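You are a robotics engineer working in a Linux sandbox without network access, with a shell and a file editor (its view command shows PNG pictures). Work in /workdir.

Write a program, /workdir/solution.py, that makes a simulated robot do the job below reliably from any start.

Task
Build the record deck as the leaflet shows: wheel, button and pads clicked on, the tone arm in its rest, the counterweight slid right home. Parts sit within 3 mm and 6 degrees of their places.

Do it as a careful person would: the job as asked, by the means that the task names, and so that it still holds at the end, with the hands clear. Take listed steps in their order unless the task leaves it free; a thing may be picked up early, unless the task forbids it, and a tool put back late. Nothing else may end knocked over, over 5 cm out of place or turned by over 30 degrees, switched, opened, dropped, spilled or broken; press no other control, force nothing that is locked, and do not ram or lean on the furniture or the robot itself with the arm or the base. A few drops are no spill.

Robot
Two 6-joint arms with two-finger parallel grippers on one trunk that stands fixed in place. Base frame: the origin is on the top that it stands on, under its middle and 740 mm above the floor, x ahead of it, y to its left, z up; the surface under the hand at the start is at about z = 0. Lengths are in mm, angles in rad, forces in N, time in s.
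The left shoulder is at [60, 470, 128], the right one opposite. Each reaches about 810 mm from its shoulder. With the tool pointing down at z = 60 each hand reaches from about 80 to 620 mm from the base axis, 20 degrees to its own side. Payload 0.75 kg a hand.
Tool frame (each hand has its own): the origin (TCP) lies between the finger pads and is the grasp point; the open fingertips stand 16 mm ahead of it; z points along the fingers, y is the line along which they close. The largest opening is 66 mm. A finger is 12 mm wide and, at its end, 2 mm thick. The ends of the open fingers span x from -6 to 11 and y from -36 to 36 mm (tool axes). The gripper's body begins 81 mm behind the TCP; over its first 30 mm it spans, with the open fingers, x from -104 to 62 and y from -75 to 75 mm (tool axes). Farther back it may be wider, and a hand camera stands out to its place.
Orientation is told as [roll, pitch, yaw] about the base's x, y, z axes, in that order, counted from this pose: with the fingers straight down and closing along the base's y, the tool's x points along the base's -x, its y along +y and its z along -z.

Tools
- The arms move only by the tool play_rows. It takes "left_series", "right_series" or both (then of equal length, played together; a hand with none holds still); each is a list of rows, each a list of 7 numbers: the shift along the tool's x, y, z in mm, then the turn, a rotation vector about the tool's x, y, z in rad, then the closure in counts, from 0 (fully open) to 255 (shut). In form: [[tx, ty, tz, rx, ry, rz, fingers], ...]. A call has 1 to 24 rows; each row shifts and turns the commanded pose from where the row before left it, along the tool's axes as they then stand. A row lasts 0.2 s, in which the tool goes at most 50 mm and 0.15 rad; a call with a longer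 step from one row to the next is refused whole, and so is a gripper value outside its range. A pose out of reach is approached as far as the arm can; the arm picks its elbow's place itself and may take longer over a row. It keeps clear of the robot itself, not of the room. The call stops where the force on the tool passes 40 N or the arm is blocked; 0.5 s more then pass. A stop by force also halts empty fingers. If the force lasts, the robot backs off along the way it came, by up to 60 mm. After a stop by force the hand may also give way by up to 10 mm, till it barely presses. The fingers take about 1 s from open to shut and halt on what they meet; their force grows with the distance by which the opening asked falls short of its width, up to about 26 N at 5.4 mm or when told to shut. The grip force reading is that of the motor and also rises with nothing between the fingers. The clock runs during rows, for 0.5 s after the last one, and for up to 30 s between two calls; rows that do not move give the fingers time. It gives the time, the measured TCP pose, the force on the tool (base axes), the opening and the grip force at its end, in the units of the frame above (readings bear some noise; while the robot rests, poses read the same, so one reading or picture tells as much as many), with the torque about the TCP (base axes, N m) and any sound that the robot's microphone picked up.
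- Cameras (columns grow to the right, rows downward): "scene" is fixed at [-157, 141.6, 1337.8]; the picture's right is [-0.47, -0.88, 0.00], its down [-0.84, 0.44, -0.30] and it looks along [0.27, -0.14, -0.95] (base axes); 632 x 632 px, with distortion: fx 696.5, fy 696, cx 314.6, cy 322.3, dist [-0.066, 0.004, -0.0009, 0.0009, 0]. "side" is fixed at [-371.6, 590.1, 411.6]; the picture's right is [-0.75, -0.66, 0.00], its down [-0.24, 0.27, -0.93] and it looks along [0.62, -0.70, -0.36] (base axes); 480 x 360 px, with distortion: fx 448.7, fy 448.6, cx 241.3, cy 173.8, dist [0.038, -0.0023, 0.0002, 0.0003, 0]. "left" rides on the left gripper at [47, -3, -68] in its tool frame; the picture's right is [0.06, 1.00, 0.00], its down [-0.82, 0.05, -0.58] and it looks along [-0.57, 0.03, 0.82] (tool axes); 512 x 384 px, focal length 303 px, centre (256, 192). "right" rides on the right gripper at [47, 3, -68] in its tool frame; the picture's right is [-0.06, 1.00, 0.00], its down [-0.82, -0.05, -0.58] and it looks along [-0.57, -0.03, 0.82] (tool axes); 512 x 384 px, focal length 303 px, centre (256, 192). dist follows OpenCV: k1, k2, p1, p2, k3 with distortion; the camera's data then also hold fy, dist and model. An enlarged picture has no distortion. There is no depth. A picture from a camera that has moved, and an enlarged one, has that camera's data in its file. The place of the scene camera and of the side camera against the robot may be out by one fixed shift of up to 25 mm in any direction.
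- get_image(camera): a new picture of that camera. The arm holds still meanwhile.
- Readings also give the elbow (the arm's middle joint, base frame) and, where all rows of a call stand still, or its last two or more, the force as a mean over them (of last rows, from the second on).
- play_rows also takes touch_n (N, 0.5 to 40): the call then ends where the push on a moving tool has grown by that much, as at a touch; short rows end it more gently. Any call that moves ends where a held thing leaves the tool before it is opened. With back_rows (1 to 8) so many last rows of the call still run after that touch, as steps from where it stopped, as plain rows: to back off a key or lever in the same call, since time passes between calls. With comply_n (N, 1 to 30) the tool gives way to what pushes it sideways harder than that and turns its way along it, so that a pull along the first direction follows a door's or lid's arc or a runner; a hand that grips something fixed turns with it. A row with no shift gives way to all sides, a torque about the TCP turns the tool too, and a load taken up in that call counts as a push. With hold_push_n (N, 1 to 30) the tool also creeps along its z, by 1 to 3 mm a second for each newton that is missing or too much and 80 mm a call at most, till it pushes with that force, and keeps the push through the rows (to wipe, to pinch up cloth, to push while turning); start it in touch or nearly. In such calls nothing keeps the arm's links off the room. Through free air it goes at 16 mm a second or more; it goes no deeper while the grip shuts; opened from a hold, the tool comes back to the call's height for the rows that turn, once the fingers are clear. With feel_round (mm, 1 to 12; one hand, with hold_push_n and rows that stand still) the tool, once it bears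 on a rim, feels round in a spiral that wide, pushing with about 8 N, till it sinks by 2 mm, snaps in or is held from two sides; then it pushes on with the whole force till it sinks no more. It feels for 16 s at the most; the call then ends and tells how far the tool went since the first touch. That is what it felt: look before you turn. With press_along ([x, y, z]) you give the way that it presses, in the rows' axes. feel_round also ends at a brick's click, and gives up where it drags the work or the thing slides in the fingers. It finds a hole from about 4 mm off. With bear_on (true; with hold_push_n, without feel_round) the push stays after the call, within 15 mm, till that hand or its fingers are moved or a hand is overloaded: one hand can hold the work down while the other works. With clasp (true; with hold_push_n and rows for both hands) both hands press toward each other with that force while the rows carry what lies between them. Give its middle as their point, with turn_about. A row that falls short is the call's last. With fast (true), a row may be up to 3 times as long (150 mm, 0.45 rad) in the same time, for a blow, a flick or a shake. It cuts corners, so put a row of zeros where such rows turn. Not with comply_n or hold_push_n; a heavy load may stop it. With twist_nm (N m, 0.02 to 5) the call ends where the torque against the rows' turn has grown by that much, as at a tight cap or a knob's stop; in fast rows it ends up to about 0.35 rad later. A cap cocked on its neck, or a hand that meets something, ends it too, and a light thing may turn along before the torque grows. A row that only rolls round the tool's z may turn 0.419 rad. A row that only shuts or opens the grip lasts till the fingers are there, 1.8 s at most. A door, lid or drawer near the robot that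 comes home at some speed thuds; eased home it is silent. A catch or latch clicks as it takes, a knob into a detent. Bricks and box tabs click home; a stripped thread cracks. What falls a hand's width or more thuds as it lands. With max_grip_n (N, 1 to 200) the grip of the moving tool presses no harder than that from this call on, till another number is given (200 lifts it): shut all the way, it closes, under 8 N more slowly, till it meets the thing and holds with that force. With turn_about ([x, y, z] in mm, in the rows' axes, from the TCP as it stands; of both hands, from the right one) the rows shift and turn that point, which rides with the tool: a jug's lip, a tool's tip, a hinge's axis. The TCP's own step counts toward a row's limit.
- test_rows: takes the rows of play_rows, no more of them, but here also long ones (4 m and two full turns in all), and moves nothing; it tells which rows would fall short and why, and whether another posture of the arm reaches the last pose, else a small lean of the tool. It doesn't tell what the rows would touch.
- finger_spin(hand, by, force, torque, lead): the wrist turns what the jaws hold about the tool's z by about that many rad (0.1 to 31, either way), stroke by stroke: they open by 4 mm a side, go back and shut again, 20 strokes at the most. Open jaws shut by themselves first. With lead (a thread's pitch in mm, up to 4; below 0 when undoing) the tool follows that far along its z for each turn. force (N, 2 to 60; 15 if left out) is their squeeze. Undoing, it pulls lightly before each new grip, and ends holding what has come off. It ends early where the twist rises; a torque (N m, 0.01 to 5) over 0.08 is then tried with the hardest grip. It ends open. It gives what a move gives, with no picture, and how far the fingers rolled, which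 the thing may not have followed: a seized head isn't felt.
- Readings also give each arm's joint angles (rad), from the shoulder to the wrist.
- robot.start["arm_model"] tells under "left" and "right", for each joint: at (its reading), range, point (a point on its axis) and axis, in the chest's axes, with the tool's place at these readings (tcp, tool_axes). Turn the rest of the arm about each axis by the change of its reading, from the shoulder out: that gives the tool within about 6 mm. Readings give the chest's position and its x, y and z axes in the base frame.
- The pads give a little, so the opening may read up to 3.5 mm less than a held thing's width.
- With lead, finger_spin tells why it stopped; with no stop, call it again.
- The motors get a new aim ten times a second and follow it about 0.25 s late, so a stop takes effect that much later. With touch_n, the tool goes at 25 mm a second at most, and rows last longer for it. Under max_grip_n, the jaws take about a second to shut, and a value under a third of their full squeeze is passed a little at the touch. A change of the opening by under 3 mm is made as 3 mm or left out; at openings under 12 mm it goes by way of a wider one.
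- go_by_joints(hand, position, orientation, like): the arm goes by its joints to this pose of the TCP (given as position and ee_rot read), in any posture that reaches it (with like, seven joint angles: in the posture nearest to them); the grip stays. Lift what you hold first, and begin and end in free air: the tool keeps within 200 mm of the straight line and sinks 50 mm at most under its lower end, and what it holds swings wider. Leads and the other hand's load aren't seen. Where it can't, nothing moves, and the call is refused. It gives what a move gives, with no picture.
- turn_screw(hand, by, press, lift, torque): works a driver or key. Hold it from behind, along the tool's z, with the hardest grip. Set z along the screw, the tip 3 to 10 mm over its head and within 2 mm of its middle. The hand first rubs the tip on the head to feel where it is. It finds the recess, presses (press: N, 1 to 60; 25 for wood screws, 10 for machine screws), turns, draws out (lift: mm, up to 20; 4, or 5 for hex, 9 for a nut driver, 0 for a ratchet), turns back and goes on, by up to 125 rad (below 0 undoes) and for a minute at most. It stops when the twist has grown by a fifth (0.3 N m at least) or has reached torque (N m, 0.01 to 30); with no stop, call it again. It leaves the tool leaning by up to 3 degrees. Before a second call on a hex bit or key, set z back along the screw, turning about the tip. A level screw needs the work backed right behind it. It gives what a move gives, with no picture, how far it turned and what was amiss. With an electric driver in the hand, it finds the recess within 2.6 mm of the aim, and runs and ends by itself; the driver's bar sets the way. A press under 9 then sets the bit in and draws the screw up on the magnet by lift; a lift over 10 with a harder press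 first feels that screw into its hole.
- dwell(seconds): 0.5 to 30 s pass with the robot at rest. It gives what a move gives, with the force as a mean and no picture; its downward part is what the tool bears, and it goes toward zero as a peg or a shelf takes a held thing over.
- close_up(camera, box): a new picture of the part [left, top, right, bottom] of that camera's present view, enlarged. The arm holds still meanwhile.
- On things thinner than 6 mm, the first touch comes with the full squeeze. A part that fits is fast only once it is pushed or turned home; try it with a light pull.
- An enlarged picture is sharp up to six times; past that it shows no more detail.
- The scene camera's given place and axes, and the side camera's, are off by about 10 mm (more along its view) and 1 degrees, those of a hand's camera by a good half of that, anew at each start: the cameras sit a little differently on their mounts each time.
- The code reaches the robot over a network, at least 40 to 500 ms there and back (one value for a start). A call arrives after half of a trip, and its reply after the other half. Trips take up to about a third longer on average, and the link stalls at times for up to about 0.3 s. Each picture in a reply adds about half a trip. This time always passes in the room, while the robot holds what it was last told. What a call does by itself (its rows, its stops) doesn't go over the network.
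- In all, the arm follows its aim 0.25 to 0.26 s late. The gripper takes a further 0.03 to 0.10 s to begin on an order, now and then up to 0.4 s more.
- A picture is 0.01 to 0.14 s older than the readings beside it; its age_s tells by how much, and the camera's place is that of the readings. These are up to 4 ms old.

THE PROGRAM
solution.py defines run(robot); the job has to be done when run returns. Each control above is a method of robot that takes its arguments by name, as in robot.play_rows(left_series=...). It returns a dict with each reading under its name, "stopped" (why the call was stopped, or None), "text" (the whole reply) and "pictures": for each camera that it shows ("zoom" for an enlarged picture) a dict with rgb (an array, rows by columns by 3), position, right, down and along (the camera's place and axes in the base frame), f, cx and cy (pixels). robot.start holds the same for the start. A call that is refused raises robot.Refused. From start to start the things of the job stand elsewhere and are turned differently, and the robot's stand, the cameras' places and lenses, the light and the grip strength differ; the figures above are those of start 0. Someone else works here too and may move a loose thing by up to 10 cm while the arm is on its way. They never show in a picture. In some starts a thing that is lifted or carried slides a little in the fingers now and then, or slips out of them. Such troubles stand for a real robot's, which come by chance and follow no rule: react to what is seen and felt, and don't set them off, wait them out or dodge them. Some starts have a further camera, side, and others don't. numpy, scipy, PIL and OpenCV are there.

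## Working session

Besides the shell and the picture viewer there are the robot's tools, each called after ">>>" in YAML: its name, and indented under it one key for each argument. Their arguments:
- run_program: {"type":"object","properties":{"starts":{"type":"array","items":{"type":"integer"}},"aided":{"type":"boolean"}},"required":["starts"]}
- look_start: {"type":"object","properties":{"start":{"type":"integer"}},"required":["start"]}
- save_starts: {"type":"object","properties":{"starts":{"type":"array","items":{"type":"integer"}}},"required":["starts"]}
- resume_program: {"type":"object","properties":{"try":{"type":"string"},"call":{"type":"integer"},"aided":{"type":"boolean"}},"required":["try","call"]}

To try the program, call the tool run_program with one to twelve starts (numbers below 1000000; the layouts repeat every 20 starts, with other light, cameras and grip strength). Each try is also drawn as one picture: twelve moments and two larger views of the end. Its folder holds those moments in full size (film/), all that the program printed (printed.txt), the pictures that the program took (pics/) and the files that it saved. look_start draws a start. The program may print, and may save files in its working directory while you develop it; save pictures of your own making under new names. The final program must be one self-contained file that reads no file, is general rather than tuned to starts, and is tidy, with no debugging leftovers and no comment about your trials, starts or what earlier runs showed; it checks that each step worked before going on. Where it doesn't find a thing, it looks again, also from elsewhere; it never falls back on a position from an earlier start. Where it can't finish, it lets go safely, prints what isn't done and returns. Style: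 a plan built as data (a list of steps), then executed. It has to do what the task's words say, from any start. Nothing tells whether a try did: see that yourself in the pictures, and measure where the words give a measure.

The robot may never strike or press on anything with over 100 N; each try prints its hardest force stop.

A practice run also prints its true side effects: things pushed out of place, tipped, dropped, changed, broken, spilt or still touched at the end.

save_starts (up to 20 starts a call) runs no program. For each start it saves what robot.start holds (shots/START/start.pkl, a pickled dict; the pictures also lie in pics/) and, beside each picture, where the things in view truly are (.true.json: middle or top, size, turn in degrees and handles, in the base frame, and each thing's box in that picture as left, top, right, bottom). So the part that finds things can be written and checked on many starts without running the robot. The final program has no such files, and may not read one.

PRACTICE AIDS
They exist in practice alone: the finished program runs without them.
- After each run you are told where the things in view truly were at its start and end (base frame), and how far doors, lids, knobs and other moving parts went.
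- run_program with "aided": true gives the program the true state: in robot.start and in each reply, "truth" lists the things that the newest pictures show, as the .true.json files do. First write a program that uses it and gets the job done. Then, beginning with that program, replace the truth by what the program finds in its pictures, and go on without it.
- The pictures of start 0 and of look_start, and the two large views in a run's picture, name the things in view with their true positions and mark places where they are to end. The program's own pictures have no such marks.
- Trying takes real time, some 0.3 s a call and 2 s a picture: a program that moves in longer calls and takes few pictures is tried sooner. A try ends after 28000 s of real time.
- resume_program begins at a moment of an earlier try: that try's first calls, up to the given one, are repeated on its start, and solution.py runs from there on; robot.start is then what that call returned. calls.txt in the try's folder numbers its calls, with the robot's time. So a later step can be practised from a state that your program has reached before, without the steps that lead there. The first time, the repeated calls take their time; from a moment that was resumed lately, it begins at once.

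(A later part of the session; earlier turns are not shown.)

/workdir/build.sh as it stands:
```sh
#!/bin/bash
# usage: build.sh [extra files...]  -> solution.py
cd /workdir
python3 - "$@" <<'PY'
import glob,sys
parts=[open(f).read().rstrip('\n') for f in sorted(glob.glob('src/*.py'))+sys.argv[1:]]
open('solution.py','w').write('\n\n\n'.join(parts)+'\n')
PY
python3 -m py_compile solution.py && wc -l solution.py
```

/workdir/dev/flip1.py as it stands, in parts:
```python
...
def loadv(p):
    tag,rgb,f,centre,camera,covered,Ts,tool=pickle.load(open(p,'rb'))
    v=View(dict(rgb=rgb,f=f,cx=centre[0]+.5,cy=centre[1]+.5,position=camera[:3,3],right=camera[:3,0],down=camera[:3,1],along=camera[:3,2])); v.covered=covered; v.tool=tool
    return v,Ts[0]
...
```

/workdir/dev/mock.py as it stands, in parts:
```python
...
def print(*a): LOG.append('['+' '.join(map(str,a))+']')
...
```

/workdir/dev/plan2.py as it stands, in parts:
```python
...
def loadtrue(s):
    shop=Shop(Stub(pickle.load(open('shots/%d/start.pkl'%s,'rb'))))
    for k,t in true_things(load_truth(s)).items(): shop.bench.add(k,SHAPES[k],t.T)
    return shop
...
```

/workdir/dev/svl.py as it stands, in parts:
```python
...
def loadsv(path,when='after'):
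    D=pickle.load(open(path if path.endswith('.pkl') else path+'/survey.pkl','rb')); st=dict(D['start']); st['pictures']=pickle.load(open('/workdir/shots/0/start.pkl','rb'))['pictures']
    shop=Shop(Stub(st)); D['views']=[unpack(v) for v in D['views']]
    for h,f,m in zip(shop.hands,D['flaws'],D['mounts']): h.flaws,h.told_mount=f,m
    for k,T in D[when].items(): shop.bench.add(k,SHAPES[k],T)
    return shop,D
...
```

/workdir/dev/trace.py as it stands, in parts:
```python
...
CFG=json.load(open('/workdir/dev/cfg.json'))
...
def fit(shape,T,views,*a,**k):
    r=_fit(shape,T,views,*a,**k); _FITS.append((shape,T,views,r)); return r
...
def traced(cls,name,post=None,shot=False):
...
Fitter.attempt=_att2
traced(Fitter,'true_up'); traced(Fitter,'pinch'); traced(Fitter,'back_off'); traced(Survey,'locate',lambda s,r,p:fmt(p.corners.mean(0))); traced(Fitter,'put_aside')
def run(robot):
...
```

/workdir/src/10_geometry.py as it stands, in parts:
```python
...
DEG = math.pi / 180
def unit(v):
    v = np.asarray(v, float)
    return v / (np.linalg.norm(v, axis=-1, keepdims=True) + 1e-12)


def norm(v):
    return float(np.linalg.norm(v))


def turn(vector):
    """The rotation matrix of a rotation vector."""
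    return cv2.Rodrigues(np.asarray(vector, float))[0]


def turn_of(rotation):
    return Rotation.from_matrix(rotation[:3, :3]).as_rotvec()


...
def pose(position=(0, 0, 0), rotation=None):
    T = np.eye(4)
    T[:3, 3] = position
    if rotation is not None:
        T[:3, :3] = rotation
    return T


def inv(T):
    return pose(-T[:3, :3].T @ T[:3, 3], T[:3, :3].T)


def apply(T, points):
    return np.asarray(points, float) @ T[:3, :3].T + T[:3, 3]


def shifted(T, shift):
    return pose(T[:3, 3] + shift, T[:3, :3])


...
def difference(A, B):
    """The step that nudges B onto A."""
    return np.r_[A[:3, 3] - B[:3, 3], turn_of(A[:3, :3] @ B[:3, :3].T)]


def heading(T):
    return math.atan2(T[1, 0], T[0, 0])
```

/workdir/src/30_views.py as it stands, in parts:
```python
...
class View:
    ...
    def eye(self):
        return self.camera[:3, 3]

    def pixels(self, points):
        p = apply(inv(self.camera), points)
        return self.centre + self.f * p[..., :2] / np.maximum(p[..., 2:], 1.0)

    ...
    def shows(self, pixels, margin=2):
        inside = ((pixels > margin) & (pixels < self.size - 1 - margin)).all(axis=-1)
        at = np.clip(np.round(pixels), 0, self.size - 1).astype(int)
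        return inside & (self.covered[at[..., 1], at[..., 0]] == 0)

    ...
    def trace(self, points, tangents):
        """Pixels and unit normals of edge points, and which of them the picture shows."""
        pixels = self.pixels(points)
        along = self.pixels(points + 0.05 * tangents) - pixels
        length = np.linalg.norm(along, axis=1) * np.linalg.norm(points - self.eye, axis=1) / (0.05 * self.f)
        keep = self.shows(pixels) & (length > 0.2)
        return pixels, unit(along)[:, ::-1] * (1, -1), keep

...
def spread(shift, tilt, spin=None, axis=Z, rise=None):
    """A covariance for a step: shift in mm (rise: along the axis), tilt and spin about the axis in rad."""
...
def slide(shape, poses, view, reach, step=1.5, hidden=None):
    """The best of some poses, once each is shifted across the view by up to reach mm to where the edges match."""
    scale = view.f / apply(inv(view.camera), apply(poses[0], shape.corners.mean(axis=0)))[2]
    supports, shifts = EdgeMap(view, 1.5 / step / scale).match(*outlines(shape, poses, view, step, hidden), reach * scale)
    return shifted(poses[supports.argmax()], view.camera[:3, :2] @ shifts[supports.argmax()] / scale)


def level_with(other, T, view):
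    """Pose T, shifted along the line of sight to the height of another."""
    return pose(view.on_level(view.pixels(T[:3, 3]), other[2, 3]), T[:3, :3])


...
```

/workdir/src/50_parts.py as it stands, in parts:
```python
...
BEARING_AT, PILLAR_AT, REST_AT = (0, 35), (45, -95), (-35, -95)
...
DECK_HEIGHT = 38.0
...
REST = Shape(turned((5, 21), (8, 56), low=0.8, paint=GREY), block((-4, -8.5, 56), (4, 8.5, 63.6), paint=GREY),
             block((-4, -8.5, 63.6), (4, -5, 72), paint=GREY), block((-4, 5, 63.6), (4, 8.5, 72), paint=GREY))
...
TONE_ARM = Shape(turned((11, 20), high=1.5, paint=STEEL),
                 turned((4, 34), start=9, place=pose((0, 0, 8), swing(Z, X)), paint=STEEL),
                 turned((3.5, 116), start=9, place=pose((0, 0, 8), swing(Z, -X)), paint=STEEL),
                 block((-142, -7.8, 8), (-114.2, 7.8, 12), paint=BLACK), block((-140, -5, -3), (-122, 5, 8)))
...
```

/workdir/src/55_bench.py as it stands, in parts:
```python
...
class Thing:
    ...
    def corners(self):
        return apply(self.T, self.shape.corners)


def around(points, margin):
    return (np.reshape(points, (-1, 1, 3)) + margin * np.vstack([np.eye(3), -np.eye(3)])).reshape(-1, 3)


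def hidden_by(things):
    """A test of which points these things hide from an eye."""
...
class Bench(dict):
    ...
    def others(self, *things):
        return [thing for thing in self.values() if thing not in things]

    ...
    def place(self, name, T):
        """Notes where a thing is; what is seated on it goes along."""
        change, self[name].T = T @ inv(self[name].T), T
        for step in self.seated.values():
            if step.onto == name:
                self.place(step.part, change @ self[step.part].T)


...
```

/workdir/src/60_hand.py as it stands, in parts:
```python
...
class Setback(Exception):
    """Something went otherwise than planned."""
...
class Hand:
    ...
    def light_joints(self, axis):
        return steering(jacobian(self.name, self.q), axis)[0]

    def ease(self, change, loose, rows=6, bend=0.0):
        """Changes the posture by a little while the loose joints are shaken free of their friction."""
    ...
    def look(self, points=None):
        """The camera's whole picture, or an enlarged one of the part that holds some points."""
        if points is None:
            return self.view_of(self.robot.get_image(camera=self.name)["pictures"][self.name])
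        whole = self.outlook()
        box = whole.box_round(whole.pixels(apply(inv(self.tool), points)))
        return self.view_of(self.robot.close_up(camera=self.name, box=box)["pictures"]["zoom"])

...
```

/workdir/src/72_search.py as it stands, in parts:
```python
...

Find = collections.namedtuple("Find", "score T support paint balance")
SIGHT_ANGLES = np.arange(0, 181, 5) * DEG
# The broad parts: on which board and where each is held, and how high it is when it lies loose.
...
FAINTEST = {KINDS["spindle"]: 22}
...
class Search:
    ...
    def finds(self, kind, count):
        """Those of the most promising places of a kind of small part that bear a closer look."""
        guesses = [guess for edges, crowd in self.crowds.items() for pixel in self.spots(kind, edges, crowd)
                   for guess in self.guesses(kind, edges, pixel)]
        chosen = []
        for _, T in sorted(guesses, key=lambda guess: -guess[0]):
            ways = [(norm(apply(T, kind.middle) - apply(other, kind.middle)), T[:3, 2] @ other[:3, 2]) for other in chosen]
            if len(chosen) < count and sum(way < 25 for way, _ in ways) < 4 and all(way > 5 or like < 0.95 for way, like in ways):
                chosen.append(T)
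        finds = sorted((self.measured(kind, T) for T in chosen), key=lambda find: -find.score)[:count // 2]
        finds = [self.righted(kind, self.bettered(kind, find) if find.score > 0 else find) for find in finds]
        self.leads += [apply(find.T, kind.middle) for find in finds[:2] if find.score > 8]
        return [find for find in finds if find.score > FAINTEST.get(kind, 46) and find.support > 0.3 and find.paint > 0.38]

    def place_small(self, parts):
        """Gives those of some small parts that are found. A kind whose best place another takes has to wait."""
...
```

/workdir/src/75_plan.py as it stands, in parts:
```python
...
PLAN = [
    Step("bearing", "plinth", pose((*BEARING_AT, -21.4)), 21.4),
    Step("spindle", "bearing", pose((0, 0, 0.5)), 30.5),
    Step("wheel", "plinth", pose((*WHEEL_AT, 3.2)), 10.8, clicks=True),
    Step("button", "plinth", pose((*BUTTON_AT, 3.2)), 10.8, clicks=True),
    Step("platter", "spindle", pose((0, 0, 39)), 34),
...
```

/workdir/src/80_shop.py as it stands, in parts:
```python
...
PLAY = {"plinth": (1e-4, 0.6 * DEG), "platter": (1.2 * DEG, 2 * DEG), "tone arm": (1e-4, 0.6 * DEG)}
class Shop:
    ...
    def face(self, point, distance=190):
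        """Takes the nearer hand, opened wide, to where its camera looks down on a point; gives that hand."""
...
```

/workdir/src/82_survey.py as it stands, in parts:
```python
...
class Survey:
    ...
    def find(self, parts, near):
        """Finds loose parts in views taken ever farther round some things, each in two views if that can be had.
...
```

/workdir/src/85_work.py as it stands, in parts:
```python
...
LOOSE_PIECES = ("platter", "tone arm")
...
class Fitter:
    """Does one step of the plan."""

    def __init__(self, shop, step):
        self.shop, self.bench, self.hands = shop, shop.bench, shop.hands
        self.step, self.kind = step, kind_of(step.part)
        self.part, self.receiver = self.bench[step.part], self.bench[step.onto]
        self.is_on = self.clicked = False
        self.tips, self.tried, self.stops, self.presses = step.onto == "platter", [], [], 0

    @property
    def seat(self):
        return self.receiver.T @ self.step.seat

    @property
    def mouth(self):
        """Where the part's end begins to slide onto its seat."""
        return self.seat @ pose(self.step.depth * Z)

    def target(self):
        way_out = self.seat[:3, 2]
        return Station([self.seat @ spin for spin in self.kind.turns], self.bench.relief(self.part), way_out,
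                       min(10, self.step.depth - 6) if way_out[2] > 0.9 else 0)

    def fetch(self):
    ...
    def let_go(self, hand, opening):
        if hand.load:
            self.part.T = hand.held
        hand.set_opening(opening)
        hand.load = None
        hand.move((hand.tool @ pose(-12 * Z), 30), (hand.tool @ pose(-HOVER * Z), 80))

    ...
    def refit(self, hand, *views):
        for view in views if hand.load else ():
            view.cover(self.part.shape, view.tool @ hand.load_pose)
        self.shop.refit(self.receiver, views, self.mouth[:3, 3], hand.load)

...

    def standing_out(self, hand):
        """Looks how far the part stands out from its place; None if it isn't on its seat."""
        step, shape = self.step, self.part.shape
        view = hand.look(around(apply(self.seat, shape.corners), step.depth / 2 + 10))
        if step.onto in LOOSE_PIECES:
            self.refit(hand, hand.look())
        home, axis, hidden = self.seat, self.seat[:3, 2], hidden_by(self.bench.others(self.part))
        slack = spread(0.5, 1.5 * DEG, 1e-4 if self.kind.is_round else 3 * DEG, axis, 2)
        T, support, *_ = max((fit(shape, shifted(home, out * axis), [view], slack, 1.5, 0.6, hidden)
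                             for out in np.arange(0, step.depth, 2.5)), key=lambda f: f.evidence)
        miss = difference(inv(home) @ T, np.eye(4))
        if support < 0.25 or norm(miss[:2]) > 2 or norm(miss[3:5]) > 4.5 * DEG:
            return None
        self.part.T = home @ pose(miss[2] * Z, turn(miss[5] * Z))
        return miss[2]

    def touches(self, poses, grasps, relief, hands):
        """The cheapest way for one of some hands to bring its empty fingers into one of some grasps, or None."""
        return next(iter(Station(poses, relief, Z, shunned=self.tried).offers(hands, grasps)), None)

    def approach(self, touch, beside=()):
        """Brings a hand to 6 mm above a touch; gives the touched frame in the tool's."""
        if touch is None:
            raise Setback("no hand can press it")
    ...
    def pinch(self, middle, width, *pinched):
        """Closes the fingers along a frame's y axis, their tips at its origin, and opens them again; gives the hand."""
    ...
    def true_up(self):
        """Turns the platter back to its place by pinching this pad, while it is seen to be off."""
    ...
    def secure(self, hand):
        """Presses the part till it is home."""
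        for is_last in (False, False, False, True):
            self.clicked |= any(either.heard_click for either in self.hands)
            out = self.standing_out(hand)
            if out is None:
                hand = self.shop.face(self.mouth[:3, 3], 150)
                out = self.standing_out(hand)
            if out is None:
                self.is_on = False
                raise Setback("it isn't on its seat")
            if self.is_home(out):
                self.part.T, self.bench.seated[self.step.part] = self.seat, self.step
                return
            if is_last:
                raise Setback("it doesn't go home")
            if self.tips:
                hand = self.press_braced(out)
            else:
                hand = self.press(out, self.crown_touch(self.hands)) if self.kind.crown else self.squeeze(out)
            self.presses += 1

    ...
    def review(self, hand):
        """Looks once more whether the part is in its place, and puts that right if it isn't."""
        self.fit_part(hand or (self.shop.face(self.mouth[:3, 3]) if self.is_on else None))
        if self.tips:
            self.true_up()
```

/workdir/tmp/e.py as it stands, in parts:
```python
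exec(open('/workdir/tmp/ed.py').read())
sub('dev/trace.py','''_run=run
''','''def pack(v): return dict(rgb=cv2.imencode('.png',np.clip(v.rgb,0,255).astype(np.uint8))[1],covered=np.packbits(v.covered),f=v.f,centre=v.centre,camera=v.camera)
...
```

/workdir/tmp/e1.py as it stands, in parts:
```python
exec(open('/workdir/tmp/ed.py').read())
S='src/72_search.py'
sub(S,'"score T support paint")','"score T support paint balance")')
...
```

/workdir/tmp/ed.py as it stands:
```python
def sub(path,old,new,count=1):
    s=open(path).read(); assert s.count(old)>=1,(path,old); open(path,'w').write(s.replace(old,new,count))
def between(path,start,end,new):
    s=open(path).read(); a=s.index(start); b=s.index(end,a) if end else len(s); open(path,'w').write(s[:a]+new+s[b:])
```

```bash
cd /workdir; cat > tmp/e2.py <<'E'
exec(open('/workdir/tmp/ed.py').read())
sub('src/72_search.py','''        return [find for find in finds if find.score > FAINTEST.get(kind, 46) and find.support > 0.3 and find.paint > 0.38]
''','''        return [find for find in finds if find.score > FAINTEST.get(kind, 46)
                and find.support > 0.3 and find.paint > 0.38 and find.balance > 0.21]
''')
sub('src/72_search.py','''Find = collections.namedtuple("Find", "score T support paint balance")
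''','''# A find's balance is low where its edges all run one way, as they do along a border or a shadow.
Find = collections.namedtuple("Find", "score T support paint balance")
''')
between('src/85_work.py','    def standing_out(self, hand):','    def touches(self','''    def standing_out(self, hand):
        """Measures how the part stands on its seat; gives how far it stands out, or None if it isn't there."""
        step, shape = self.step, self.part.shape
        view = hand.look(around(apply(self.seat, shape.corners), step.depth / 2 + 10))
        if step.onto in LOOSE_PIECES:
            self.refit(hand, hand.look())
        home, axis, hidden = self.seat, self.seat[:3, 2], hidden_by(self.bench.others(self.part))
        slack = spread(0.5, 1.5 * DEG, 1e-4 if self.kind.is_round else 3 * DEG, axis, 2)

        def best_from(starts):
            return max((fit(shape, T, [view], slack, 1.5, 0.6, hidden) for T in starts), key=lambda f: f.evidence)

        best = best_from(shifted(home, out * axis) for out in np.arange(0, step.depth, 2.5))
        if not self.kind.is_round:
            pitch = 2.5 / np.ptp(shape.corners[:, :2], axis=0).max()
            best = best_from(best.T @ pose(rotation=turn(Z * k * pitch)) for k in range(-3, 4))
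        miss = difference(inv(home) @ best.T, np.eye(4))
        if best.support < 0.25 or norm(miss[:2]) > 2 or norm(miss[3:5]) > 4.5 * DEG:
            return None
        self.part.T, self.yaw = home @ pose(miss[2] * Z, turn(miss[5] * Z)), miss[5]
        return miss[2]

''')
E
python3 tmp/e2.py; sed -n 1,30p tmp/p12.py; cat tmp/ed.py; cat dev/rst.py | head -30
```

```text
# p12.py start nviews kind x y [x y ..]: best finds of a kind near points, drawn in all views
__name__='x'; exec(open('/workdir/dev/svl.py').read())
shop,D=loadsv('tmp/sv%s.pkl'%sys.argv[1]); B=shop.bench; views=D['views'][:int(sys.argv[2])]; K=KINDS[sys.argv[3]]
known=[t for t in B.values() if t.name!='unseen' and (t.name in HOLDERS or not any(t.name==s.part for s in PLAN))]
[v.cover(t.shape,t.T) for v in views for t in known if t.shape in(LEAFLET,POST,ARM_BASE)]; S=Search(known,views); L=[]; _m=S.measured; S.measured=lambda *a,**k:(L.append(_m(*a,**k)),L[-1])[1]; S.finds(K,12)
th=true_things(load_truth(int(sys.argv[1])%20)); W=B['plinth'].T@inv(th['plinth'].T); tr=[t for n,t in th.items() if n.startswith(sys.argv[3])][0]
F=[_m(K,W@tr.T)]+[max((f for f in L if norm(apply(f.T,K.middle)[:2]-p)<25),key=lambda f:f.score) for p in np.array(sys.argv[4:],float).reshape(-1,2)]; rows=[]
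for f in F:
    P=apply(f.T,K.middle); print(P.round(),f.T[:3,2].round(2),'%.0f/%.2f/%.2f'%(f.score,f.support,f.paint)); ims=[]
    for v in S.showing(P[None])[:6]:
        r=int(55*v.f/(v.eye[2]-P[2])); x,y=v.pixels(P).astype(int); im=cv2.resize(np.pad(v.rgb,((r,r),(r,r),(0,0)))[y:y+2*r,x:x+2*r,::-1],(220,220)).copy()
        for p in seen_edges(K.shape,f.T,v,2.5,S.hidden)[2]: cv2.circle(im,tuple(np.round((p-(x-r,y-r))*110/r).astype(int).tolist()),0,(255,0,255))
        ims.append(im)
    rows.append(np.hstack(ims+[ims[0]*0]*(6-len(ims))))
cv2.imwrite('tmp/o.png',np.vstack(rows))
def sub(path,old,new,count=1):
    s=open(path).read(); assert s.count(old)>=1,(path,old); open(path,'w').write(s.replace(old,new,count))
def between(path,start,end,new):
    s=open(path).read(); a=s.index(start); b=s.index(end,a) if end else len(s); open(path,'w').write(s[:a]+new+s[b:])
# restore(run, call, step name[, snapshot number of the last inspect])
__name__='x'; exec(open('/workdir/dev/svl.py').read()); exec(open('/workdir/dev/flip1.py').read())
def restore(run,call,part,snap=None):
    shop,D=loadsv(run); calls=pickle.load(open(run+'/calls.pkl','rb')); B=shop.bench
    for st in PLAN:
        if st.part==part: break
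        B[st.part].T=B[st.onto].T@st.seat; B.seated[st.part]=st
    for name,kw,r in calls[:call]:
        if 'left_position' in r:
            for h in shop.hands: h.note(r); h.aim=h.told
    f=Fitter(shop,st); hand=None
    if snap:
        v,T=loadv(glob.glob(run+'/v%03d_*.pkl'%snap)[0]); hand=min(shop.hands,key=lambda h:norm(h.tool[:3,3]-v.tool[:3,3])); hand.load,hand.load_pose=f.part,inv(v.tool)@T
    return shop,f,hand,calls
```

```bash
cd /workdir; grep -n "balance" src/72_search.py; grep -n "self.yaw\|def standing_out\|def secure\|def review\|def true_up" src/85_work.py; cat dev/flip1.py | head -20; cat dev/svl.py
```

```text
3:# A find's balance is low where its edges all run one way, as they do along a border or a shadow.
4:Find = collections.namedtuple("Find", "score T support paint balance")
190:                and find.support > 0.3 and find.paint > 0.38 and find.balance > 0.21]
214:    def standing_out(self, hand):
233:        self.part.T, self.yaw = home @ pose(miss[2] * Z, turn(miss[5] * Z)), miss[5]
318:    def true_up(self):
340:    def secure(self, hand):
431:    def review(self, hand):
exec(open('/workdir/dev/lib.py').read())
def loadv(p):
    tag,rgb,f,centre,camera,covered,Ts,tool=pickle.load(open(p,'rb'))
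    v=View(dict(rgb=rgb,f=f,cx=centre[0]+.5,cy=centre[1]+.5,position=camera[:3,3],right=camera[:3,0],down=camera[:3,1],along=camera[:3,2])); v.covered=covered; v.tool=tool
    return v,Ts[0]
if __name__=='__main__':
  for k in ('button','pad1','pad2','spindle','bearing','wheel','pillar'):
    out=[]
    for p in sorted(glob.glob('runs/*/*%s_confirm.pkl'%k)):
        v,T=loadv(p); K=kind_of(k); m=apply(T,K.middle); up=abs(T[2,2])>.999
        slack=spread(3,(0.4 if up else 3)*DEG,1e-4 if up else 4*DEG,rise=1.2)
        r=[]
        for E in (T,T@pose(2*K.middle,turn(Y*math.pi))):
            r.append(max((fit(K.shape,S,[v],slack,3,.6,None,m) for S in (E,slide(K.shape,[E],v,10,.7))),key=lambda f:f.evidence))
        out.append('%.0f(%.0f)/%.0f'%(r[0].evidence,100*r[0].support,r[1].evidence))
    print(k,' '.join(out))
exec(open('/workdir/dev/lib.py').read()); exec(open('/workdir/dev/world.py').read())
def unpack(d):
    rgb=cv2.imdecode(d['rgb'],1); v=View(dict(rgb=rgb,f=d['f'],cx=d['centre'][0]+.5,cy=d['centre'][1]+.5,position=d['camera'][:3,3],right=d['camera'][:3,0],down=d['camera'][:3,1],along=d['camera'][:3,2]))
    v.covered=np.unpackbits(d['covered'])[:v.covered.size].reshape(v.covered.shape).copy(); return v
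SHAPES={'plinth':PLINTH,'post':POST,'left base':ARM_BASE,'right base':ARM_BASE,'unseen':Shape(ANY_PART),**{k:v[0] for k,v in FURNITURE.items()},**{s.part:kind_of(s.part).shape for s in PLAN}}
class Stub:
    def __init__(s,start): s.start=start
def loadsv(path,when='after'):
    D=pickle.load(open(path if path.endswith('.pkl') else path+'/survey.pkl','rb')); st=dict(D['start']); st['pictures']=pickle.load(open('/workdir/shots/0/start.pkl','rb'))['pictures']
    shop=Shop(Stub(st)); D['views']=[unpack(v) for v in D['views']]
    for h,f,m in zip(shop.hands,D['flaws'],D['mounts']): h.flaws,h.told_mount=f,m
    for k,T in D[when].items(): shop.bench.add(k,SHAPES[k],T)
    return shop,D
def sheet(views,things,out,cols=4,side=384):
    ims=[]
    for v in views:
        im=draw(v,[(t.shape,t.T) for t in things if t.name not in('unseen','post','left base','right base')],step=1.5); im[v.covered>0]//=3
        k=side/max(im.shape[:2]); im=cv2.resize(im,None,fx=k,fy=k,interpolation=cv2.INTER_AREA); o=np.zeros((side,side,3),np.uint8); o[:im.shape[0],:im.shape[1]]=im[:side,:side]; ims.append(o)
    ims+=[ims[0]*0]*(-len(ims)%cols); cv2.imwrite(out,np.vstack([np.hstack(ims[i:i+cols]) for i in range(0,len(ims),cols)]))
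if __name__=='__main__':
    shop,D=loadsv(sys.argv[1]); sheet(D['views'],shop.bench.values(),'tmp/o.png')
    for v in D['views']: print(v.eye.round(),v.size)
```

```bash
cd /workdir; cat > tmp/e3.py <<'E'
exec(open('/workdir/tmp/ed.py').read())
P='src/85_work.py'
sub(P,'''        if best.support < 0.25 or norm(miss[:2]) > 2 or norm(miss[3:5]) > 4.5 * DEG:
            return None
        self.part.T, self.yaw = home @ pose(miss[2] * Z, turn(miss[5] * Z)), miss[5]
''','''        if best.support < 0.25 or norm(miss[:2]) > 2 or norm(miss[3:6 if shape is TONE_ARM else 5]) > 4.5 * DEG:
            return None
        self.part.T = home @ pose(miss[2] * Z, turn(miss[5] * Z))
''')
sub(P,'''    def target(self):
''','''    @property
    def yaw(self):
        """How far the part is turned on its seat."""
        return turn_of(inv(self.seat) @ self.part.T)[2]

    def target(self):
''')
sub(P,'''                self.part.T, self.bench.seated[self.step.part] = self.seat, self.step
''','''                self.part.T = self.seat @ pose(rotation=turn(self.yaw * Z))
                self.bench.seated[self.step.part] = self.step
''')
sub(P,'''    def true_up(self):
''','''    def square_rest(self):
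        """Turns the rest back to its place by pinching its fork, while it is seen to be off."""
        for _ in range(3):
            if abs(self.yaw) < 2.5 * DEG:
                return
            hand = self.pinch(self.seat @ pose(60 * Z), 20, self.part, self.bench["tone arm"])
            hand.ease(np.zeros(6), hand.light_joints(Z))
            self.let_go(hand, 29)
            self.secure(self.shop.face(self.mouth[:3, 3]))

    def square_platter(self):
''')
sub(P,'''            self.true_up()
''','''            self.square_platter()
        if self.part.shape is REST:
            self.square_rest()
''')
sub('dev/trace.py',"traced(Fitter,'true_up');","traced(Fitter,'square_platter'); traced(Fitter,'square_rest');")
E
python3 tmp/e3.py; tail -12 src/85_work.py; cat dev/lib.py | head -20; cat dev/mock.py
```

```text
            for either in self.hands:
                either.heard_click = False
            self.insert(hand)
        self.secure(hand)

    def review(self, hand):
        """Looks once more whether the part is in its place, and puts that right if it isn't."""
        self.fit_part(hand or (self.shop.face(self.mouth[:3, 3]) if self.is_on else None))
        if self.tips:
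            self.square_platter()
        if self.part.shape is REST:
            self.square_rest()
import glob, json, os, sys, pickle, time
import numpy as np, cv2
np.set_printoptions(precision=3,suppress=True,linewidth=170)
for _f in sorted(glob.glob('/workdir/src/*.py')):
    exec(compile(open(_f).read(),_f,'exec'))
sys.path.insert(0,'/workdir/tmp')
from mont import mont
def loadpic(path):
    path=path[:-4] if path.endswith('.png') else path
    d=json.load(open(path+'.json')); d={k:(np.array(v) if isinstance(v,list) else v) for k,v in d.items()}
    d['rgb']=cv2.imread(path+'.png')[:,:,::-1].copy(); return d
def draw(view,items,scale=1,step=0.5):
    im=np.clip(view.rgb[:,:,::-1],0,255).astype(np.uint8).copy()
    if scale!=1: im=cv2.resize(im,None,fx=scale,fy=scale,interpolation=cv2.INTER_CUBIC)
    for it in items:
        shape,T=it[:2]; col=it[2] if len(it)>2 else (255,0,255)
        px=seen_edges(shape,T,view,step)[2]
        for p in px:
            x,y=np.round((p+.5)*scale-.5).astype(int); im[y,x]=col
    return im
# mock.py N... : whole job on a kinematic mock (no vision, no contact); N<20 true layout, else tmp/sv<N>.pkl
import sys; _a=sys.argv[1:]; sys.argv=['x']; exec(open('/workdir/dev/plan2.py').read())
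class Mock:
    class Refused(Exception): pass
    def __init__(s,shop):
        s.shop=shop; s.start=shop.robot.start; s.q={h.name:h.q.copy() for h in shop.hands}; s.aim={h.name:h.told for h in shop.hands}; s.open={h.name:66. for h in shop.hands}; s.width=0; s.n=0; s.t=0
    def reply(s,text=''):
        r=dict(stopped=None,text=text); s.n+=1
        for n,q in s.q.items():
            T=chain(n,q)[2]; r.update({n+'_position':T[:3,3],n+'_ee_rot':Rotation.from_matrix(T[:3,:3]@TOOL_DOWN).as_euler('xyz'),n+'_joint angles':np.insert(q*joint_signs(n),2,0),n+'_gripper_width':s.open[n]})
        return r
    def follow(s,n,near):
        a=joints_at(n,s.aim[n],near); m,h=slack_band(n,s.q[n]); bad=joint_room(a)<.9*DEG or a is near
        s.q[n]=np.clip(s.q[n],a-m-h,a-m+h); return 'out of reach' if bad else ''
    def play_rows(s,**k):
        text=''
        for n in s.q:
            for r in k.get(n+'_series',()):
                assert norm(r[:3])<50.01 and norm(r[3:6])<.1501 and type(r[6]) is int; s.t+=.2
                s.aim[n]=s.aim[n]@pose(r[:3],turn(r[3:6])); text+=s.follow(n,s.q[n]); s.open[n]=max(66*(1-r[6]/255),s.width-1.5 if r[6]==255 else 0)
        return s.reply(text)
    def go_by_joints(s,hand,position,orientation,like):
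        s.aim[hand]=pose(position,Rotation.from_euler('xyz',orientation).as_matrix()@TOOL_DOWN); near=np.delete(like,2)*joint_signs(hand); s.q[hand]=s.q[hand]; a=joints_at(hand,s.aim[hand],near); m,h=slack_band(hand,a); s.q[hand]=np.clip(s.q[hand],a-m-h,a-m+h)
        return s.reply()
Hand.look=lambda s,*a:None; Shop.confirm=lambda *a:None; Fitter.inspect=lambda *a,**k:None; Fitter.refit=lambda *a:None; Survey.locate=lambda *a:None
Fitter.standing_out=lambda s,h:(setattr(s.part,'T',s.seat),1.5)[1]
_take=Fitter.take; LOG=[]
def take(s,c): s.shop.robot.width=c.grasp.width; LOG.append('%s:%s%.0f'%(s.step.part[:3],c.hand.name[0],c.cost)); return _take(s,c)
Fitter.take=take
_det=Hand.detour
def det(s,*a): r=_det(s,*a); LOG.append('detour%d'%len(r or ())); return r
Hand.detour=det
_sight=Fitter.sight
def sight(s,h,hold):
    n=s.shop.robot.n; _sight(s,h,hold)
    if n==s.shop.robot.n: LOG.append('NOSIGHT')
Fitter.sight=sight
print0=print
def print(*a): LOG.append('['+' '.join(map(str,a))+']')
for s in map(int,_a):
    shop=loadtrue(s) if s<20 else loadsv('tmp/sv%d.pkl'%s)[0]; B=shop.bench; B.pop('unseen',None); B.add('post',POST,np.eye(4)); del LOG[:]
    for h in shop.hands: B.add(h.name+' base',ARM_BASE,pose(SHOULDER[h.name]*(1,1,0)))
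    shop.robot=Mock(shop)
    for h in shop.hands: h.robot=shop.robot
    _Shop=Shop; Shop=lambda r:shop; Survey.overview=Survey.take_stock=lambda s:None; shop.calibrate=lambda:None; t0=time.time()
    run(shop.robot); Shop=_Shop
    print0(s,' '.join(LOG),shop.robot.n,'calls %.0fs'%(time.time()-t0),flush=True)
```

```bash
cd /workdir; cat > tmp/t1.py <<'E'
__name__='x'; exec(open('/workdir/dev/svl.py').read()); exec(open('/workdir/dev/flip1.py').read())
class H:
    load=None
    def __init__(s,v): s.v=v
    def look(s,*a): return s.v
for run in ('runs/041_start102','runs/041_start106','runs/041_start110'):
    shop,D=loadsv(run); B=shop.bench; B.pop('unseen',None)
    def build(upto):
        B.seated.clear()
        for st in PLAN:
            B[st.part].T=B[st.onto].T@st.seat; B.seated[st.part]=st
            if st.part==upto: break
    for p in sorted(glob.glob(run+'/*rest_standing_out.pkl')):
        v,T=loadv(p); st=[s for s in PLAN if s.part=='rest'][0]; out=[]
        B['plinth'].T=pose(np.r_[T[:2,3],DECK_HEIGHT],turn(Z*heading(B['plinth'].T)))@pose((-REST_AT[0],-REST_AT[1],0))
        build('weight' if int(p.split('/v')[1][:3])>100 else 'rest')
        for d in (0,5,-5,10,-10,20,-20):
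            f=Fitter(shop,st._replace(seat=st.seat@pose(rotation=turn(Z*d*DEG)))); o=f.standing_out(H(v)); out.append('%d:%s'%(d,'None' if o is None else '%.1f'%(f.yaw/DEG+d)))
        print(p[5:],' '.join(out))
    for p in sorted(glob.glob(run+'/*platter_refit.pkl'))[::3]:
        v,T=loadv(p); out=[]
        for d in (0,3,-3,6,-6,11,-11):
            B['plinth'].T=pose(np.r_[T[:2,3],DECK_HEIGHT],turn(Z*heading(B['plinth'].T)))@pose((-BEARING_AT[0],-BEARING_AT[1],0)); build('platter')
            B['platter'].T=T@pose(rotation=turn(Z*d*DEG))
            try: shop.refit(B['platter'],[v],apply(T,(56,0,20))); out.append('%d:%.1f'%(d,turn_of(inv(T)@B['platter'].T)[2]/DEG))
            except Setback: out.append('%d:!'%d)
        print(p[5:],v.f.__round__(),' '.join(out))
E
timeout 550 python3 tmp/t1.py
```

```text
041_start102/v088_rest_standing_out.pkl 0:-0.6 5:-0.7 -5:-0.7 10:-0.6 -10:-0.7 20:-0.4 -20:0.2
041_start102/v120_rest_standing_out.pkl 0:5.1 5:5.1 -5:5.3 10:5.2 -10:5.3 20:4.4 -20:5.2
041_start102/v121_rest_standing_out.pkl 0:4.8 5:4.8 -5:4.6 10:4.8 -10:4.2 20:4.1 -20:4.6
041_start102/v038_platter_refit.pkl 303 0:-0.1 3:-0.0 -3:-0.1 6:6.3 -6:-5.2 11:11.4 -11:-12.2
041_start102/v046_platter_refit.pkl 303 0:0.0 3:0.0 -3:0.0 6:2.7 -6:-1.1 11:12.6 -11:-12.6
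041_start102/v053_platter_refit.pkl 303 0:-0.0 3:0.0 -3:-0.0 6:1.4 -6:-1.4 11:12.3 -11:-12.6
041_start102/v059_platter_refit.pkl 303 0:0.0 3:0.0 -3:0.0 6:0.6 -6:-0.3 11:12.5 -11:-9.8
041_start102/v068_platter_refit.pkl 303 0:-0.0 3:0.0 -3:-0.1 6:0.7 -6:-7.6 11:11.8 -11:-11.5
041_start102/v075_platter_refit.pkl 303 0:0.1 3:0.1 -3:0.0 6:7.0 -6:-3.4 11:9.0 -11:-11.4
041_start102/v081_platter_refit.pkl 303 0:-0.0 3:-0.0 -3:-0.0 6:8.2 -6:-0.3 11:11.8 -11:-9.3
041_start102/v117_platter_refit.pkl 303 0:-0.0 3:-0.0 -3:-0.1 6:0.1 -6:-7.2 11:9.8 -11:-12.3
041_start106/v069_rest_standing_out.pkl 0:-0.0 5:-0.0 -5:-0.1 10:-0.0 -10:-0.1 20:-0.2 -20:-0.1
041_start106/v100_rest_standing_out.pkl 0:0.1 5:-0.0 -5:-0.0 10:-0.1 -10:-0.1 20:0.0 -20:-0.0
041_start106/v034_platter_refit.pkl 303 0:-0.0 3:0.0 -3:-0.1 6:3.4 -6:-5.7 11:9.5 -11:-11.8
041_start106/v040_platter_refit.pkl 303 0:-0.1 3:-0.1 -3:-0.2 6:1.4 -6:-1.1 11:10.1 -11:-11.3
041_start106/v048_platter_refit.pkl 303 0:-0.1 3:-0.0 -3:-0.1 6:4.8 -6:-4.0 11:10.4 -11:-9.7
041_start106/v057_platter_refit.pkl 303 0:0.0 3:0.0 -3:0.1 6:0.1 -6:-5.4 11:11.2 -11:-11.9
041_start106/v062_platter_refit.pkl 303 0:-0.0 3:0.0 -3:-0.0 6:3.4 -6:-0.0 11:11.9 -11:-8.9
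041_start106/v098_platter_refit.pkl 303 0:-0.0 3:-0.0 -3:-0.0 6:1.9 -6:-0.1 11:11.7 -11:-8.6
041_start110/v069_rest_standing_out.pkl 0:-1.0 5:-1.0 -5:-1.0 10:-0.9 -10:-1.0 20:-0.8 -20:-0.9
041_start110/v100_rest_standing_out.pkl 0:1.0 5:0.5 -5:0.5 10:0.6 -10:0.3 20:0.5 -20:0.4
041_start110/v034_platter_refit.pkl 303 0:-0.1 3:0.2 -3:-0.3 6:2.5 -6:-6.2 11:11.5 -11:-10.2
041_start110/v040_platter_refit.pkl 303 0:0.1 3:0.1 -3:0.0 6:5.6 -6:-1.7 11:10.6 -11:-11.5
041_start110/v049_platter_refit.pkl 303 0:0.0 3:0.0 -3:0.0 6:1.7 -6:-0.0 11:11.4 -11:-11.5
041_start110/v056_platter_refit.pkl 303 0:0.0 3:0.1 -3:-0.0 6:6.2 -6:-1.3 11:11.2 -11:-11.5
041_start110/v062_platter_refit.pkl 303 0:-0.0 3:0.0 -3:-0.0 6:7.9 -6:-0.0 11:12.0 -11:-8.5
041_start110/v098_platter_refit.pkl 303 0:-0.0 3:0.0 -3:-0.0 6:8.0 -6:-0.0 11:11.9 -11:-8.7
```

```bash
cd /workdir; cat > tmp/e4.py <<'E'
exec(open('/workdir/tmp/ed.py').read())
P='src/80_shop.py'
between(P,'    def refit(self',None,'''    def refit(self, thing, views, point, *ignored):
        """Measures anew where a piece of the deck is near a point, in one view after another; the deck shifts with it.

        The platter may have spun, and tipped toward that point.
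        """
        hidden, T = hidden_by(self.bench.others(thing, *ignored)), thing.T
        tilt, yaw = PLAY.get(thing.name, (1e-4, 1e-4))
        about = apply(inv(T), point)

        def settled(starts, view, reach=2, step=0.8):
            slack = spread(1.5, tilt, yaw, rise=0.6)
            return max((fit(thing.shape, start, [view], slack, reach, step, hidden, apply(T, about)) for start in starts),
                       key=lambda f: f.evidence)

        starts = [T]
        if thing.name == "platter":
            axis, about = unit(np.cross(Z, about)), np.zeros(3)
            spun = settled([T @ pose(rotation=turn(Z * angle * DEG)) for angle in range(-30, 31, 5)], views[0], step=2).T
            starts = [spun] + [T @ pose(rotation=turn(axis * angle * DEG) @ turn(Z * spin))
                               for spin in (0, turn_of(inv(T) @ spun)[2]) for angle in (0, -2.5, 2.5, 5)]
        for view in views:
            best = settled(starts, view)
            if best.support < 0.4 and view is views[0]:
                turns = [T @ pose(rotation=turn(Z * k * yaw)) for k in range(-6, 7)]
                start = level_with(T, slide(thing.shape, turns, view, 15, 1, hidden), view)
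                best = max(best, settled([start], view, reach=3), key=lambda f: f.evidence)
            if best.support < 0.2:
                raise Setback(f"the {thing.name} isn't where it was")
            T, starts, tilt, yaw = best.T, [best.T], min(tilt, 0.1 * DEG), min(yaw, 0.2 * DEG)
        shift = (T[:3, 3] - thing.T[:3, 3]) * (1, 1, 0)
        self.bench.place("plinth", shifted(self.bench["plinth"].T, shift))
        self.bench.place(thing.name, pose(thing.T[:3, 3], T[:3, :3]))
''')
E
python3 tmp/e4.py; sed -i 's/(0,3,-3,6,-6,11,-11)/(0,3,-7,12,-22)/; s/glob.glob(run+.\/\*rest_standing_out.pkl.)/[]/' tmp/t1.py; time timeout 570 python3 tmp/t1.py
```

```text
041_start102/v038_platter_refit.pkl 303 0:0.0 3:0.0 -7:0.0 12:0.0 -22:0.0
041_start102/v046_platter_refit.pkl 303 0:0.0 3:0.0 -7:0.0 12:0.0 -22:0.0
041_start102/v053_platter_refit.pkl 303 0:-0.0 3:0.0 -7:-0.0 12:-0.0 -22:-0.0
041_start102/v059_platter_refit.pkl 303 0:0.0 3:0.0 -7:0.0 12:0.0 -22:0.0
041_start102/v068_platter_refit.pkl 303 0:-0.1 3:-0.1 -7:-0.1 12:-0.1 -22:-0.1
041_start102/v075_platter_refit.pkl 303 0:0.1 3:0.1 -7:0.1 12:0.1 -22:0.1
041_start102/v081_platter_refit.pkl 303 0:-0.0 3:-0.0 -7:-0.0 12:-0.0 -22:-0.0
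041_start102/v117_platter_refit.pkl 303 0:-0.0 3:-0.0 -7:-0.0 12:0.0 -22:-0.0
041_start106/v034_platter_refit.pkl 303 0:0.1 3:0.1 -7:0.1 12:0.1 -22:0.1
041_start106/v040_platter_refit.pkl 303 0:-0.0 3:0.0 -7:-0.0 12:-0.0 -22:-0.0
041_start106/v048_platter_refit.pkl 303 0:-0.1 3:-0.1 -7:-0.1 12:-0.1 -22:-0.1
041_start106/v057_platter_refit.pkl 303 0:0.0 3:0.0 -7:0.0 12:0.0 -22:0.0
041_start106/v062_platter_refit.pkl 303 0:-0.0 3:0.0 -7:-0.0 12:-0.0 -22:-0.0
041_start106/v098_platter_refit.pkl 303 0:-0.0 3:0.0 -7:0.0 12:0.0 -22:0.0
041_start110/v034_platter_refit.pkl 303 0:-0.3 3:-0.3 -7:-0.3 12:-0.3 -22:-0.3
041_start110/v040_platter_refit.pkl 303 0:-0.0 3:0.0 -7:-0.0 12:0.0 -22:0.0
041_start110/v049_platter_refit.pkl 303 0:0.0 3:0.0 -7:0.0 12:0.0 -22:0.0
041_start110/v056_platter_refit.pkl 303 0:0.1 3:0.1 -7:0.1 12:0.1 -22:0.1
041_start110/v062_platter_refit.pkl 303 0:0.0 3:0.0 -7:0.0 12:0.0 -22:0.0
041_start110/v098_platter_refit.pkl 303 0:0.0 3:0.0 -7:0.0 12:0.0 -22:0.0
real	2m11.687s
user	2m9.814s
sys	0m1.914s
```

```bash
cd /workdir; cat >> dev/trace.py <<'E'
if CFG.get('restyaw'):
    _ins=Fitter.insert
    def _ins2(s,h):
        st=s.step
        if st.part=='rest': s.step=st._replace(seat=st.seat@pose(rotation=turn(Z*CFG['restyaw']*DEG)))
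        try: _ins(s,h)
        finally: s.step=st
    Fitter.insert=_ins2
E
echo '{"pkl":1,"attempts":6,"restyaw":6}' > dev/cfg.json
sed -i "s/^Fitter.standing_out=.*/_Y={}\ndef _so(s,h):\n    k=_Y[s]=_Y.get(s,0)+1; s.part.T=s.seat@pose(rotation=turn(Z*.1*(s.step.part=='rest' and k<4))); return 1.5\nFitter.standing_out=_so/" dev/mock.py
(python3 dev/mock.py 11 14 15 > tmp/m1.txt 2>&1 &  python3 dev/mock.py 16 17 19 > tmp/m2.txt 2>&1; wait); cat tmp/m1.txt tmp/m2.txt; ./build.sh dev/trace.py
```

```text
11 bea:r6 spi:r3 whe:r7 whe:r8 but:r4 pla:l3 pad:l8 detour0 detour0 pad:l8 pad:l7 res:r3 pil:r6 pil:r8 detour3 ton:r4 wei:r8 [The deck is built.] 545 calls 71s
14 bea:r8 spi:r4 whe:r9 but:r5 pla:l4 pad:l7 pad:l7 pad:l7 res:r3 pil:r3 ton:r4 wei:r8 [The deck is built.] 508 calls 43s
15 bea:r6 spi:r3 whe:r6 whe:r8 but:r5 pla:l4 pad:l8 detour0 detour0 pad:l8 pad:l11 res:r3 pil:r4 ton:r4 wei:r8 [The deck is built.] 532 calls 59s
16 bea:r6 spi:r3 whe:r10 but:r4 pla:l3 pad:l8 detour0 detour0 pad:l8 pad:l7 res:r3 pil:r3 ton:r4 wei:r9 [The deck is built.] 519 calls 55s
17 bea:r6 spi:r3 whe:r8 but:r4 pla:l3 pad:l8 detour0 detour0 pad:l8 pad:l7 res:r3 pil:r3 ton:r4 wei:r8 [The deck is built.] 518 calls 47s
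19 [bearing: no hand can take it] [bearing: no hand can take it] [bearing: no hand can take it] [bearing: no hand can take it] [bearing: no hand can take it] [bearing: no hand can take it] [bearing: no hand can take it] [Stopped, as the bearing can't be put in its place. Not in place: bearing, spindle, wheel, button, platter, pad 1, pad 2, pad 3, rest, pillar, tone arm, weight.] 16 calls 13s
2564 solution.py
```

```bash
cd /workdir; python3 dev/mock.py 59; cat dev/plan2.py | head -30; python3 - <<'E'
import json
d=json.load(open('/workdir/shots/19/pics/000_scene.true.json')) if False else None
import glob
for f in glob.glob('/workdir/shots/19/**/*scene*.true.json',recursive=True):
    d=json.load(open(f)); 
    for t in (d if isinstance(d,list) else d.get('things',d)): print(str(t)[:230])
E
```

```text
# planner on detected benches
__name__='x'; exec(open('/workdir/dev/svl.py').read())
def load(s):
    D=pickle.load(open('tmp/bench%s.pkl'%s,'rb')); st=dict(D['start']); st['pictures']=pickle.load(open('/workdir/shots/0/start.pkl','rb'))['pictures']
    shop=Shop(Stub(st))
    for h,f,m in zip(shop.hands,D['flaws'],D['mounts']): h.flaws,h.told_mount=f,m
    for k,T in D['after'].items(): shop.bench.add(k,SHAPES[k],T)
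    return shop
def plan(shop,only=None):
    out=[]
    for st in PLAN:
        f=Fitter(shop,st); t=f.part; k=f.kind
        for it in range(4 if not only or st.part in only else 0):
            t0=time.time(); tg=f.target(); so=Station(k.aliases(t.T),tg.relief); c,direct=next_carry(shop.hands,k,so,tg); d=None if direct else c
            out.append(st.part[:5]+('*' if d else '')+(' NONE' if c is None else ' %s%.0f(%.0f,%.0f) l%.0f'%(c.hand.name[0],c.cost,c.take.cost,c.leave.cost,angle_between(c.grasp.tool[:3,2],-Z)/DEG)+(' s%d'%c.leave.short if c.leave.short else ''))+(' %.0fs'%(time.time()-t0) if time.time()-t0>8 else ''))
            if not d: break
            t.T=d.leave.part; out[-1]+=' at %s tilt %.0f'%(t.T[:3,3].round(),angle_between(t.T[:3,2],Z)/DEG)
        t.T=f.seat; shop.bench.seated[st.part]=st
    return '|'.join(out)



def loadtrue(s):
    shop=Shop(Stub(pickle.load(open('shots/%d/start.pkl'%s,'rb'))))
    for k,t in true_things(load_truth(s)).items(): shop.bench.add(k,SHAPES[k],t.T)
    return shop
if sys.argv[0].endswith('plan2.py'):
    for s in map(int,sys.argv[1:]): t0=time.time(); print(s,plan(load(s) if s>=20 else loadtrue(s)),'%.0fs'%(time.time()-t0),flush=True)
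{'name': 'brass bearing', 'centre': [256.0, -133.0, 10.0], 'size': [24.0, 23.0, 31.0], 'yaw': 6.0, 'tilt': 81, 'foot_top_z': [-8.0, 29.0], 'box': [304, 179, 318, 195]}
{'name': 'platter spindle', 'centre': [536.0, -247.0, 10.0], 'size': [20.0, 20.0, 73.0], 'yaw': -80.0, 'tilt': 90, 'foot_top_z': [-4.0, 24.0], 'box': [147, 108, 187, 120]}
{'name': 'spoked platter', 'centre': [390.0, 300.0, 31.0], 'size': [176.0, 176.0, 21.0], 'yaw': -90.0, 'tilt': 0, 'foot_top_z': [20.0, 41.0], 'box': [159, 371, 261, 473]}
{'name': 'arm pillar', 'centre': [387.0, -227.0, 44.0], 'size': [24.0, 24.0, 72.0], 'yaw': -14.0, 'tilt': 0, 'foot_top_z': [8.0, 80.0], 'box': [237, 115, 252, 135]}
{'name': 'arm rest', 'centre': [445.0, -185.0, 44.0], 'size': [17.0, 16.0, 72.0], 'yaw': -90.0, 'tilt': 0, 'foot_top_z': [8.0, 80.0], 'box': [202, 132, 215, 152]}
{'name': 'silver tone arm', 'centre': [356.0, -325.0, 30.0], 'size': [22.0, 176.0, 23.0], 'yaw': -90.0, 'tilt': 0, 'foot_top_z': [19.0, 42.0], 'box': [224, 66, 317, 88]}
{'name': 'counterweight', 'centre': [446.0, -239.0, 19.0], 'size': [22.0, 12.0, 22.0], 'yaw': 145.0, 'tilt': 0, 'foot_top_z': [8.0, 30.0], 'box': [207, 113, 221, 128]}
{'name': 'drive wheel', 'centre': [253.0, -230.0, 20.0], 'size': [23.0, 23.0, 30.0], 'yaw': -92.0, 'tilt': 90, 'foot_top_z': [8.0, 31.0], 'box': [310, 128, 328, 145]}
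{'name': 'cream start button', 'centre': [330.0, -255.0, 17.0], 'size': [26.0, 26.0, 17.0], 'yaw': -90.0, 'tilt': 0, 'foot_top_z': [8.0, 25.0], 'box': [272, 110, 286, 128]}
{'name': 'red record pad', 'centre': [263.0, 378.0, 14.0], 'size': [22.0, 22.0, 12.0], 'yaw': 92.0, 'tilt': 0, 'foot_top_z': [8.0, 20.0], 'box': [272, 466, 284, 479]}
{'name': 'red record pad', 'centre': [168.0, 254.0, 6.0], 'size': [22.0, 22.0, 12.0], 'yaw': -97.0, 'tilt': 0, 'foot_top_z': [0.0, 12.0], 'box': [332, 402, 344, 415]}
{'name': 'red record pad', 'centre': [245.0, 240.0, 14.0], 'size': [22.0, 22.0, 12.0], 'yaw': -90.0, 'tilt': 0, 'foot_top_z': [8.0, 20.0]}
{'name': 'record deck plinth', 'centre': [320.0, 20.0, 26.0], 'size': [270.0, 200.0, 52.0], 'yaw': -90.0, 'tilt': 0, 'foot_top_z': [0.0, 52.0], 'box': [205, 185, 332, 349]}
{'name': 'parts board', 'centre': [350.0, -260.0, 17.0], 'size': [220.0, 280.0, 34.0], 'yaw': -90.0, 'tilt': 0, 'foot_top_z': [0.0, 34.0], 'box': [186, 53, 350, 185]}
{'name': 'parts board', 'centre': [350.0, 300.0, 14.0], 'size': [220.0, 280.0, 28.0], 'yaw': -90.0, 'tilt': 0, 'foot_top_z': [0.0, 28.0], 'box': [149, 353, 319, 492]}
{'name': 'leaflet', 'centre': [604.0, 24.0, 133.0], 'size': [420.0, 193.0, 265.0], 'yaw': -90.0, 'tilt': 0, 'foot_top_z': [0.0, 265.0], 'box': [-8, 73, 179, 376]}Traceback (most recent call last):
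  File "/workdir/dev/mock.py", line 49, in <module>
    run(shop.robot); Shop=_Shop
    ~~~^^^^^^^^^^^^
  File "/workdir/src/90_run.py", line 14, in run
    fitters = [Fitter(shop, step) for step in PLAN]
               ~~~~~~^^^^^^^^^^^^
  File "/workdir/src/85_work.py", line 32, in __init__
    self.part, self.receiver = self.bench[step.part], self.bench[step.onto]
                               ~~~~~~~~~~^^^^^^^^^^^
KeyError: 'spindle'
```

```bash
cd /workdir; ls runs | grep -E "start(39|59|19|79|99)$"; cat > tmp/t2.py <<'E'
import sys; sys.argv=['x']; exec(open('/workdir/dev/plan2.py').read())
shop=loadtrue(19); print('true',shop.bench['bearing'].T.round(2)); 
sh2,D=loadsv('tmp/sv59.pkl'); print(list(sh2.bench)); print(sh2.bench['bearing'].T.round(2), sh2.bench['plinth'].T[:3,3])
P=sh2.bench['bearing'].corners.mean(0); ims=[]
for v in D['views']:
    if v.shows(v.pixels(P[None]))[0]:
        r=int(70*v.f/(v.eye[2]-P[2])); x,y=v.pixels(P).astype(int); im=cv2.resize(np.pad(v.rgb,((r,r),(r,r),(0,0)))[y:y+2*r,x:x+2*r,::-1],(300,300)).copy(); ims.append(im)
cv2.imwrite('tmp/o.png',np.hstack(ims[:4]))
E
python3 tmp/t2.py
```

```text
032_start39
037_start59
true [[   0.16   -0.1    -0.98  271.23]
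 [   0.02    0.99   -0.1  -131.4 ]
 [   0.99    0.      0.16    7.58]
 [   0.      0.      0.      1.  ]]
['post', 'unseen', 'left base', 'right base', 'plinth', 'left board', 'right board', 'leaflet', 'bearing', 'wheel', 'button', 'platter', 'pad 1', 'pad 2', 'pad 3', 'rest', 'pillar', 'tone arm', 'weight']
[[   0.28    0.96    0.    254.49]
 [  -0.17    0.05    0.98 -146.08]
 [   0.94   -0.28    0.17    7.05]
 [   0.      0.      0.      1.  ]] [317.091  22.929  38.   ]
```

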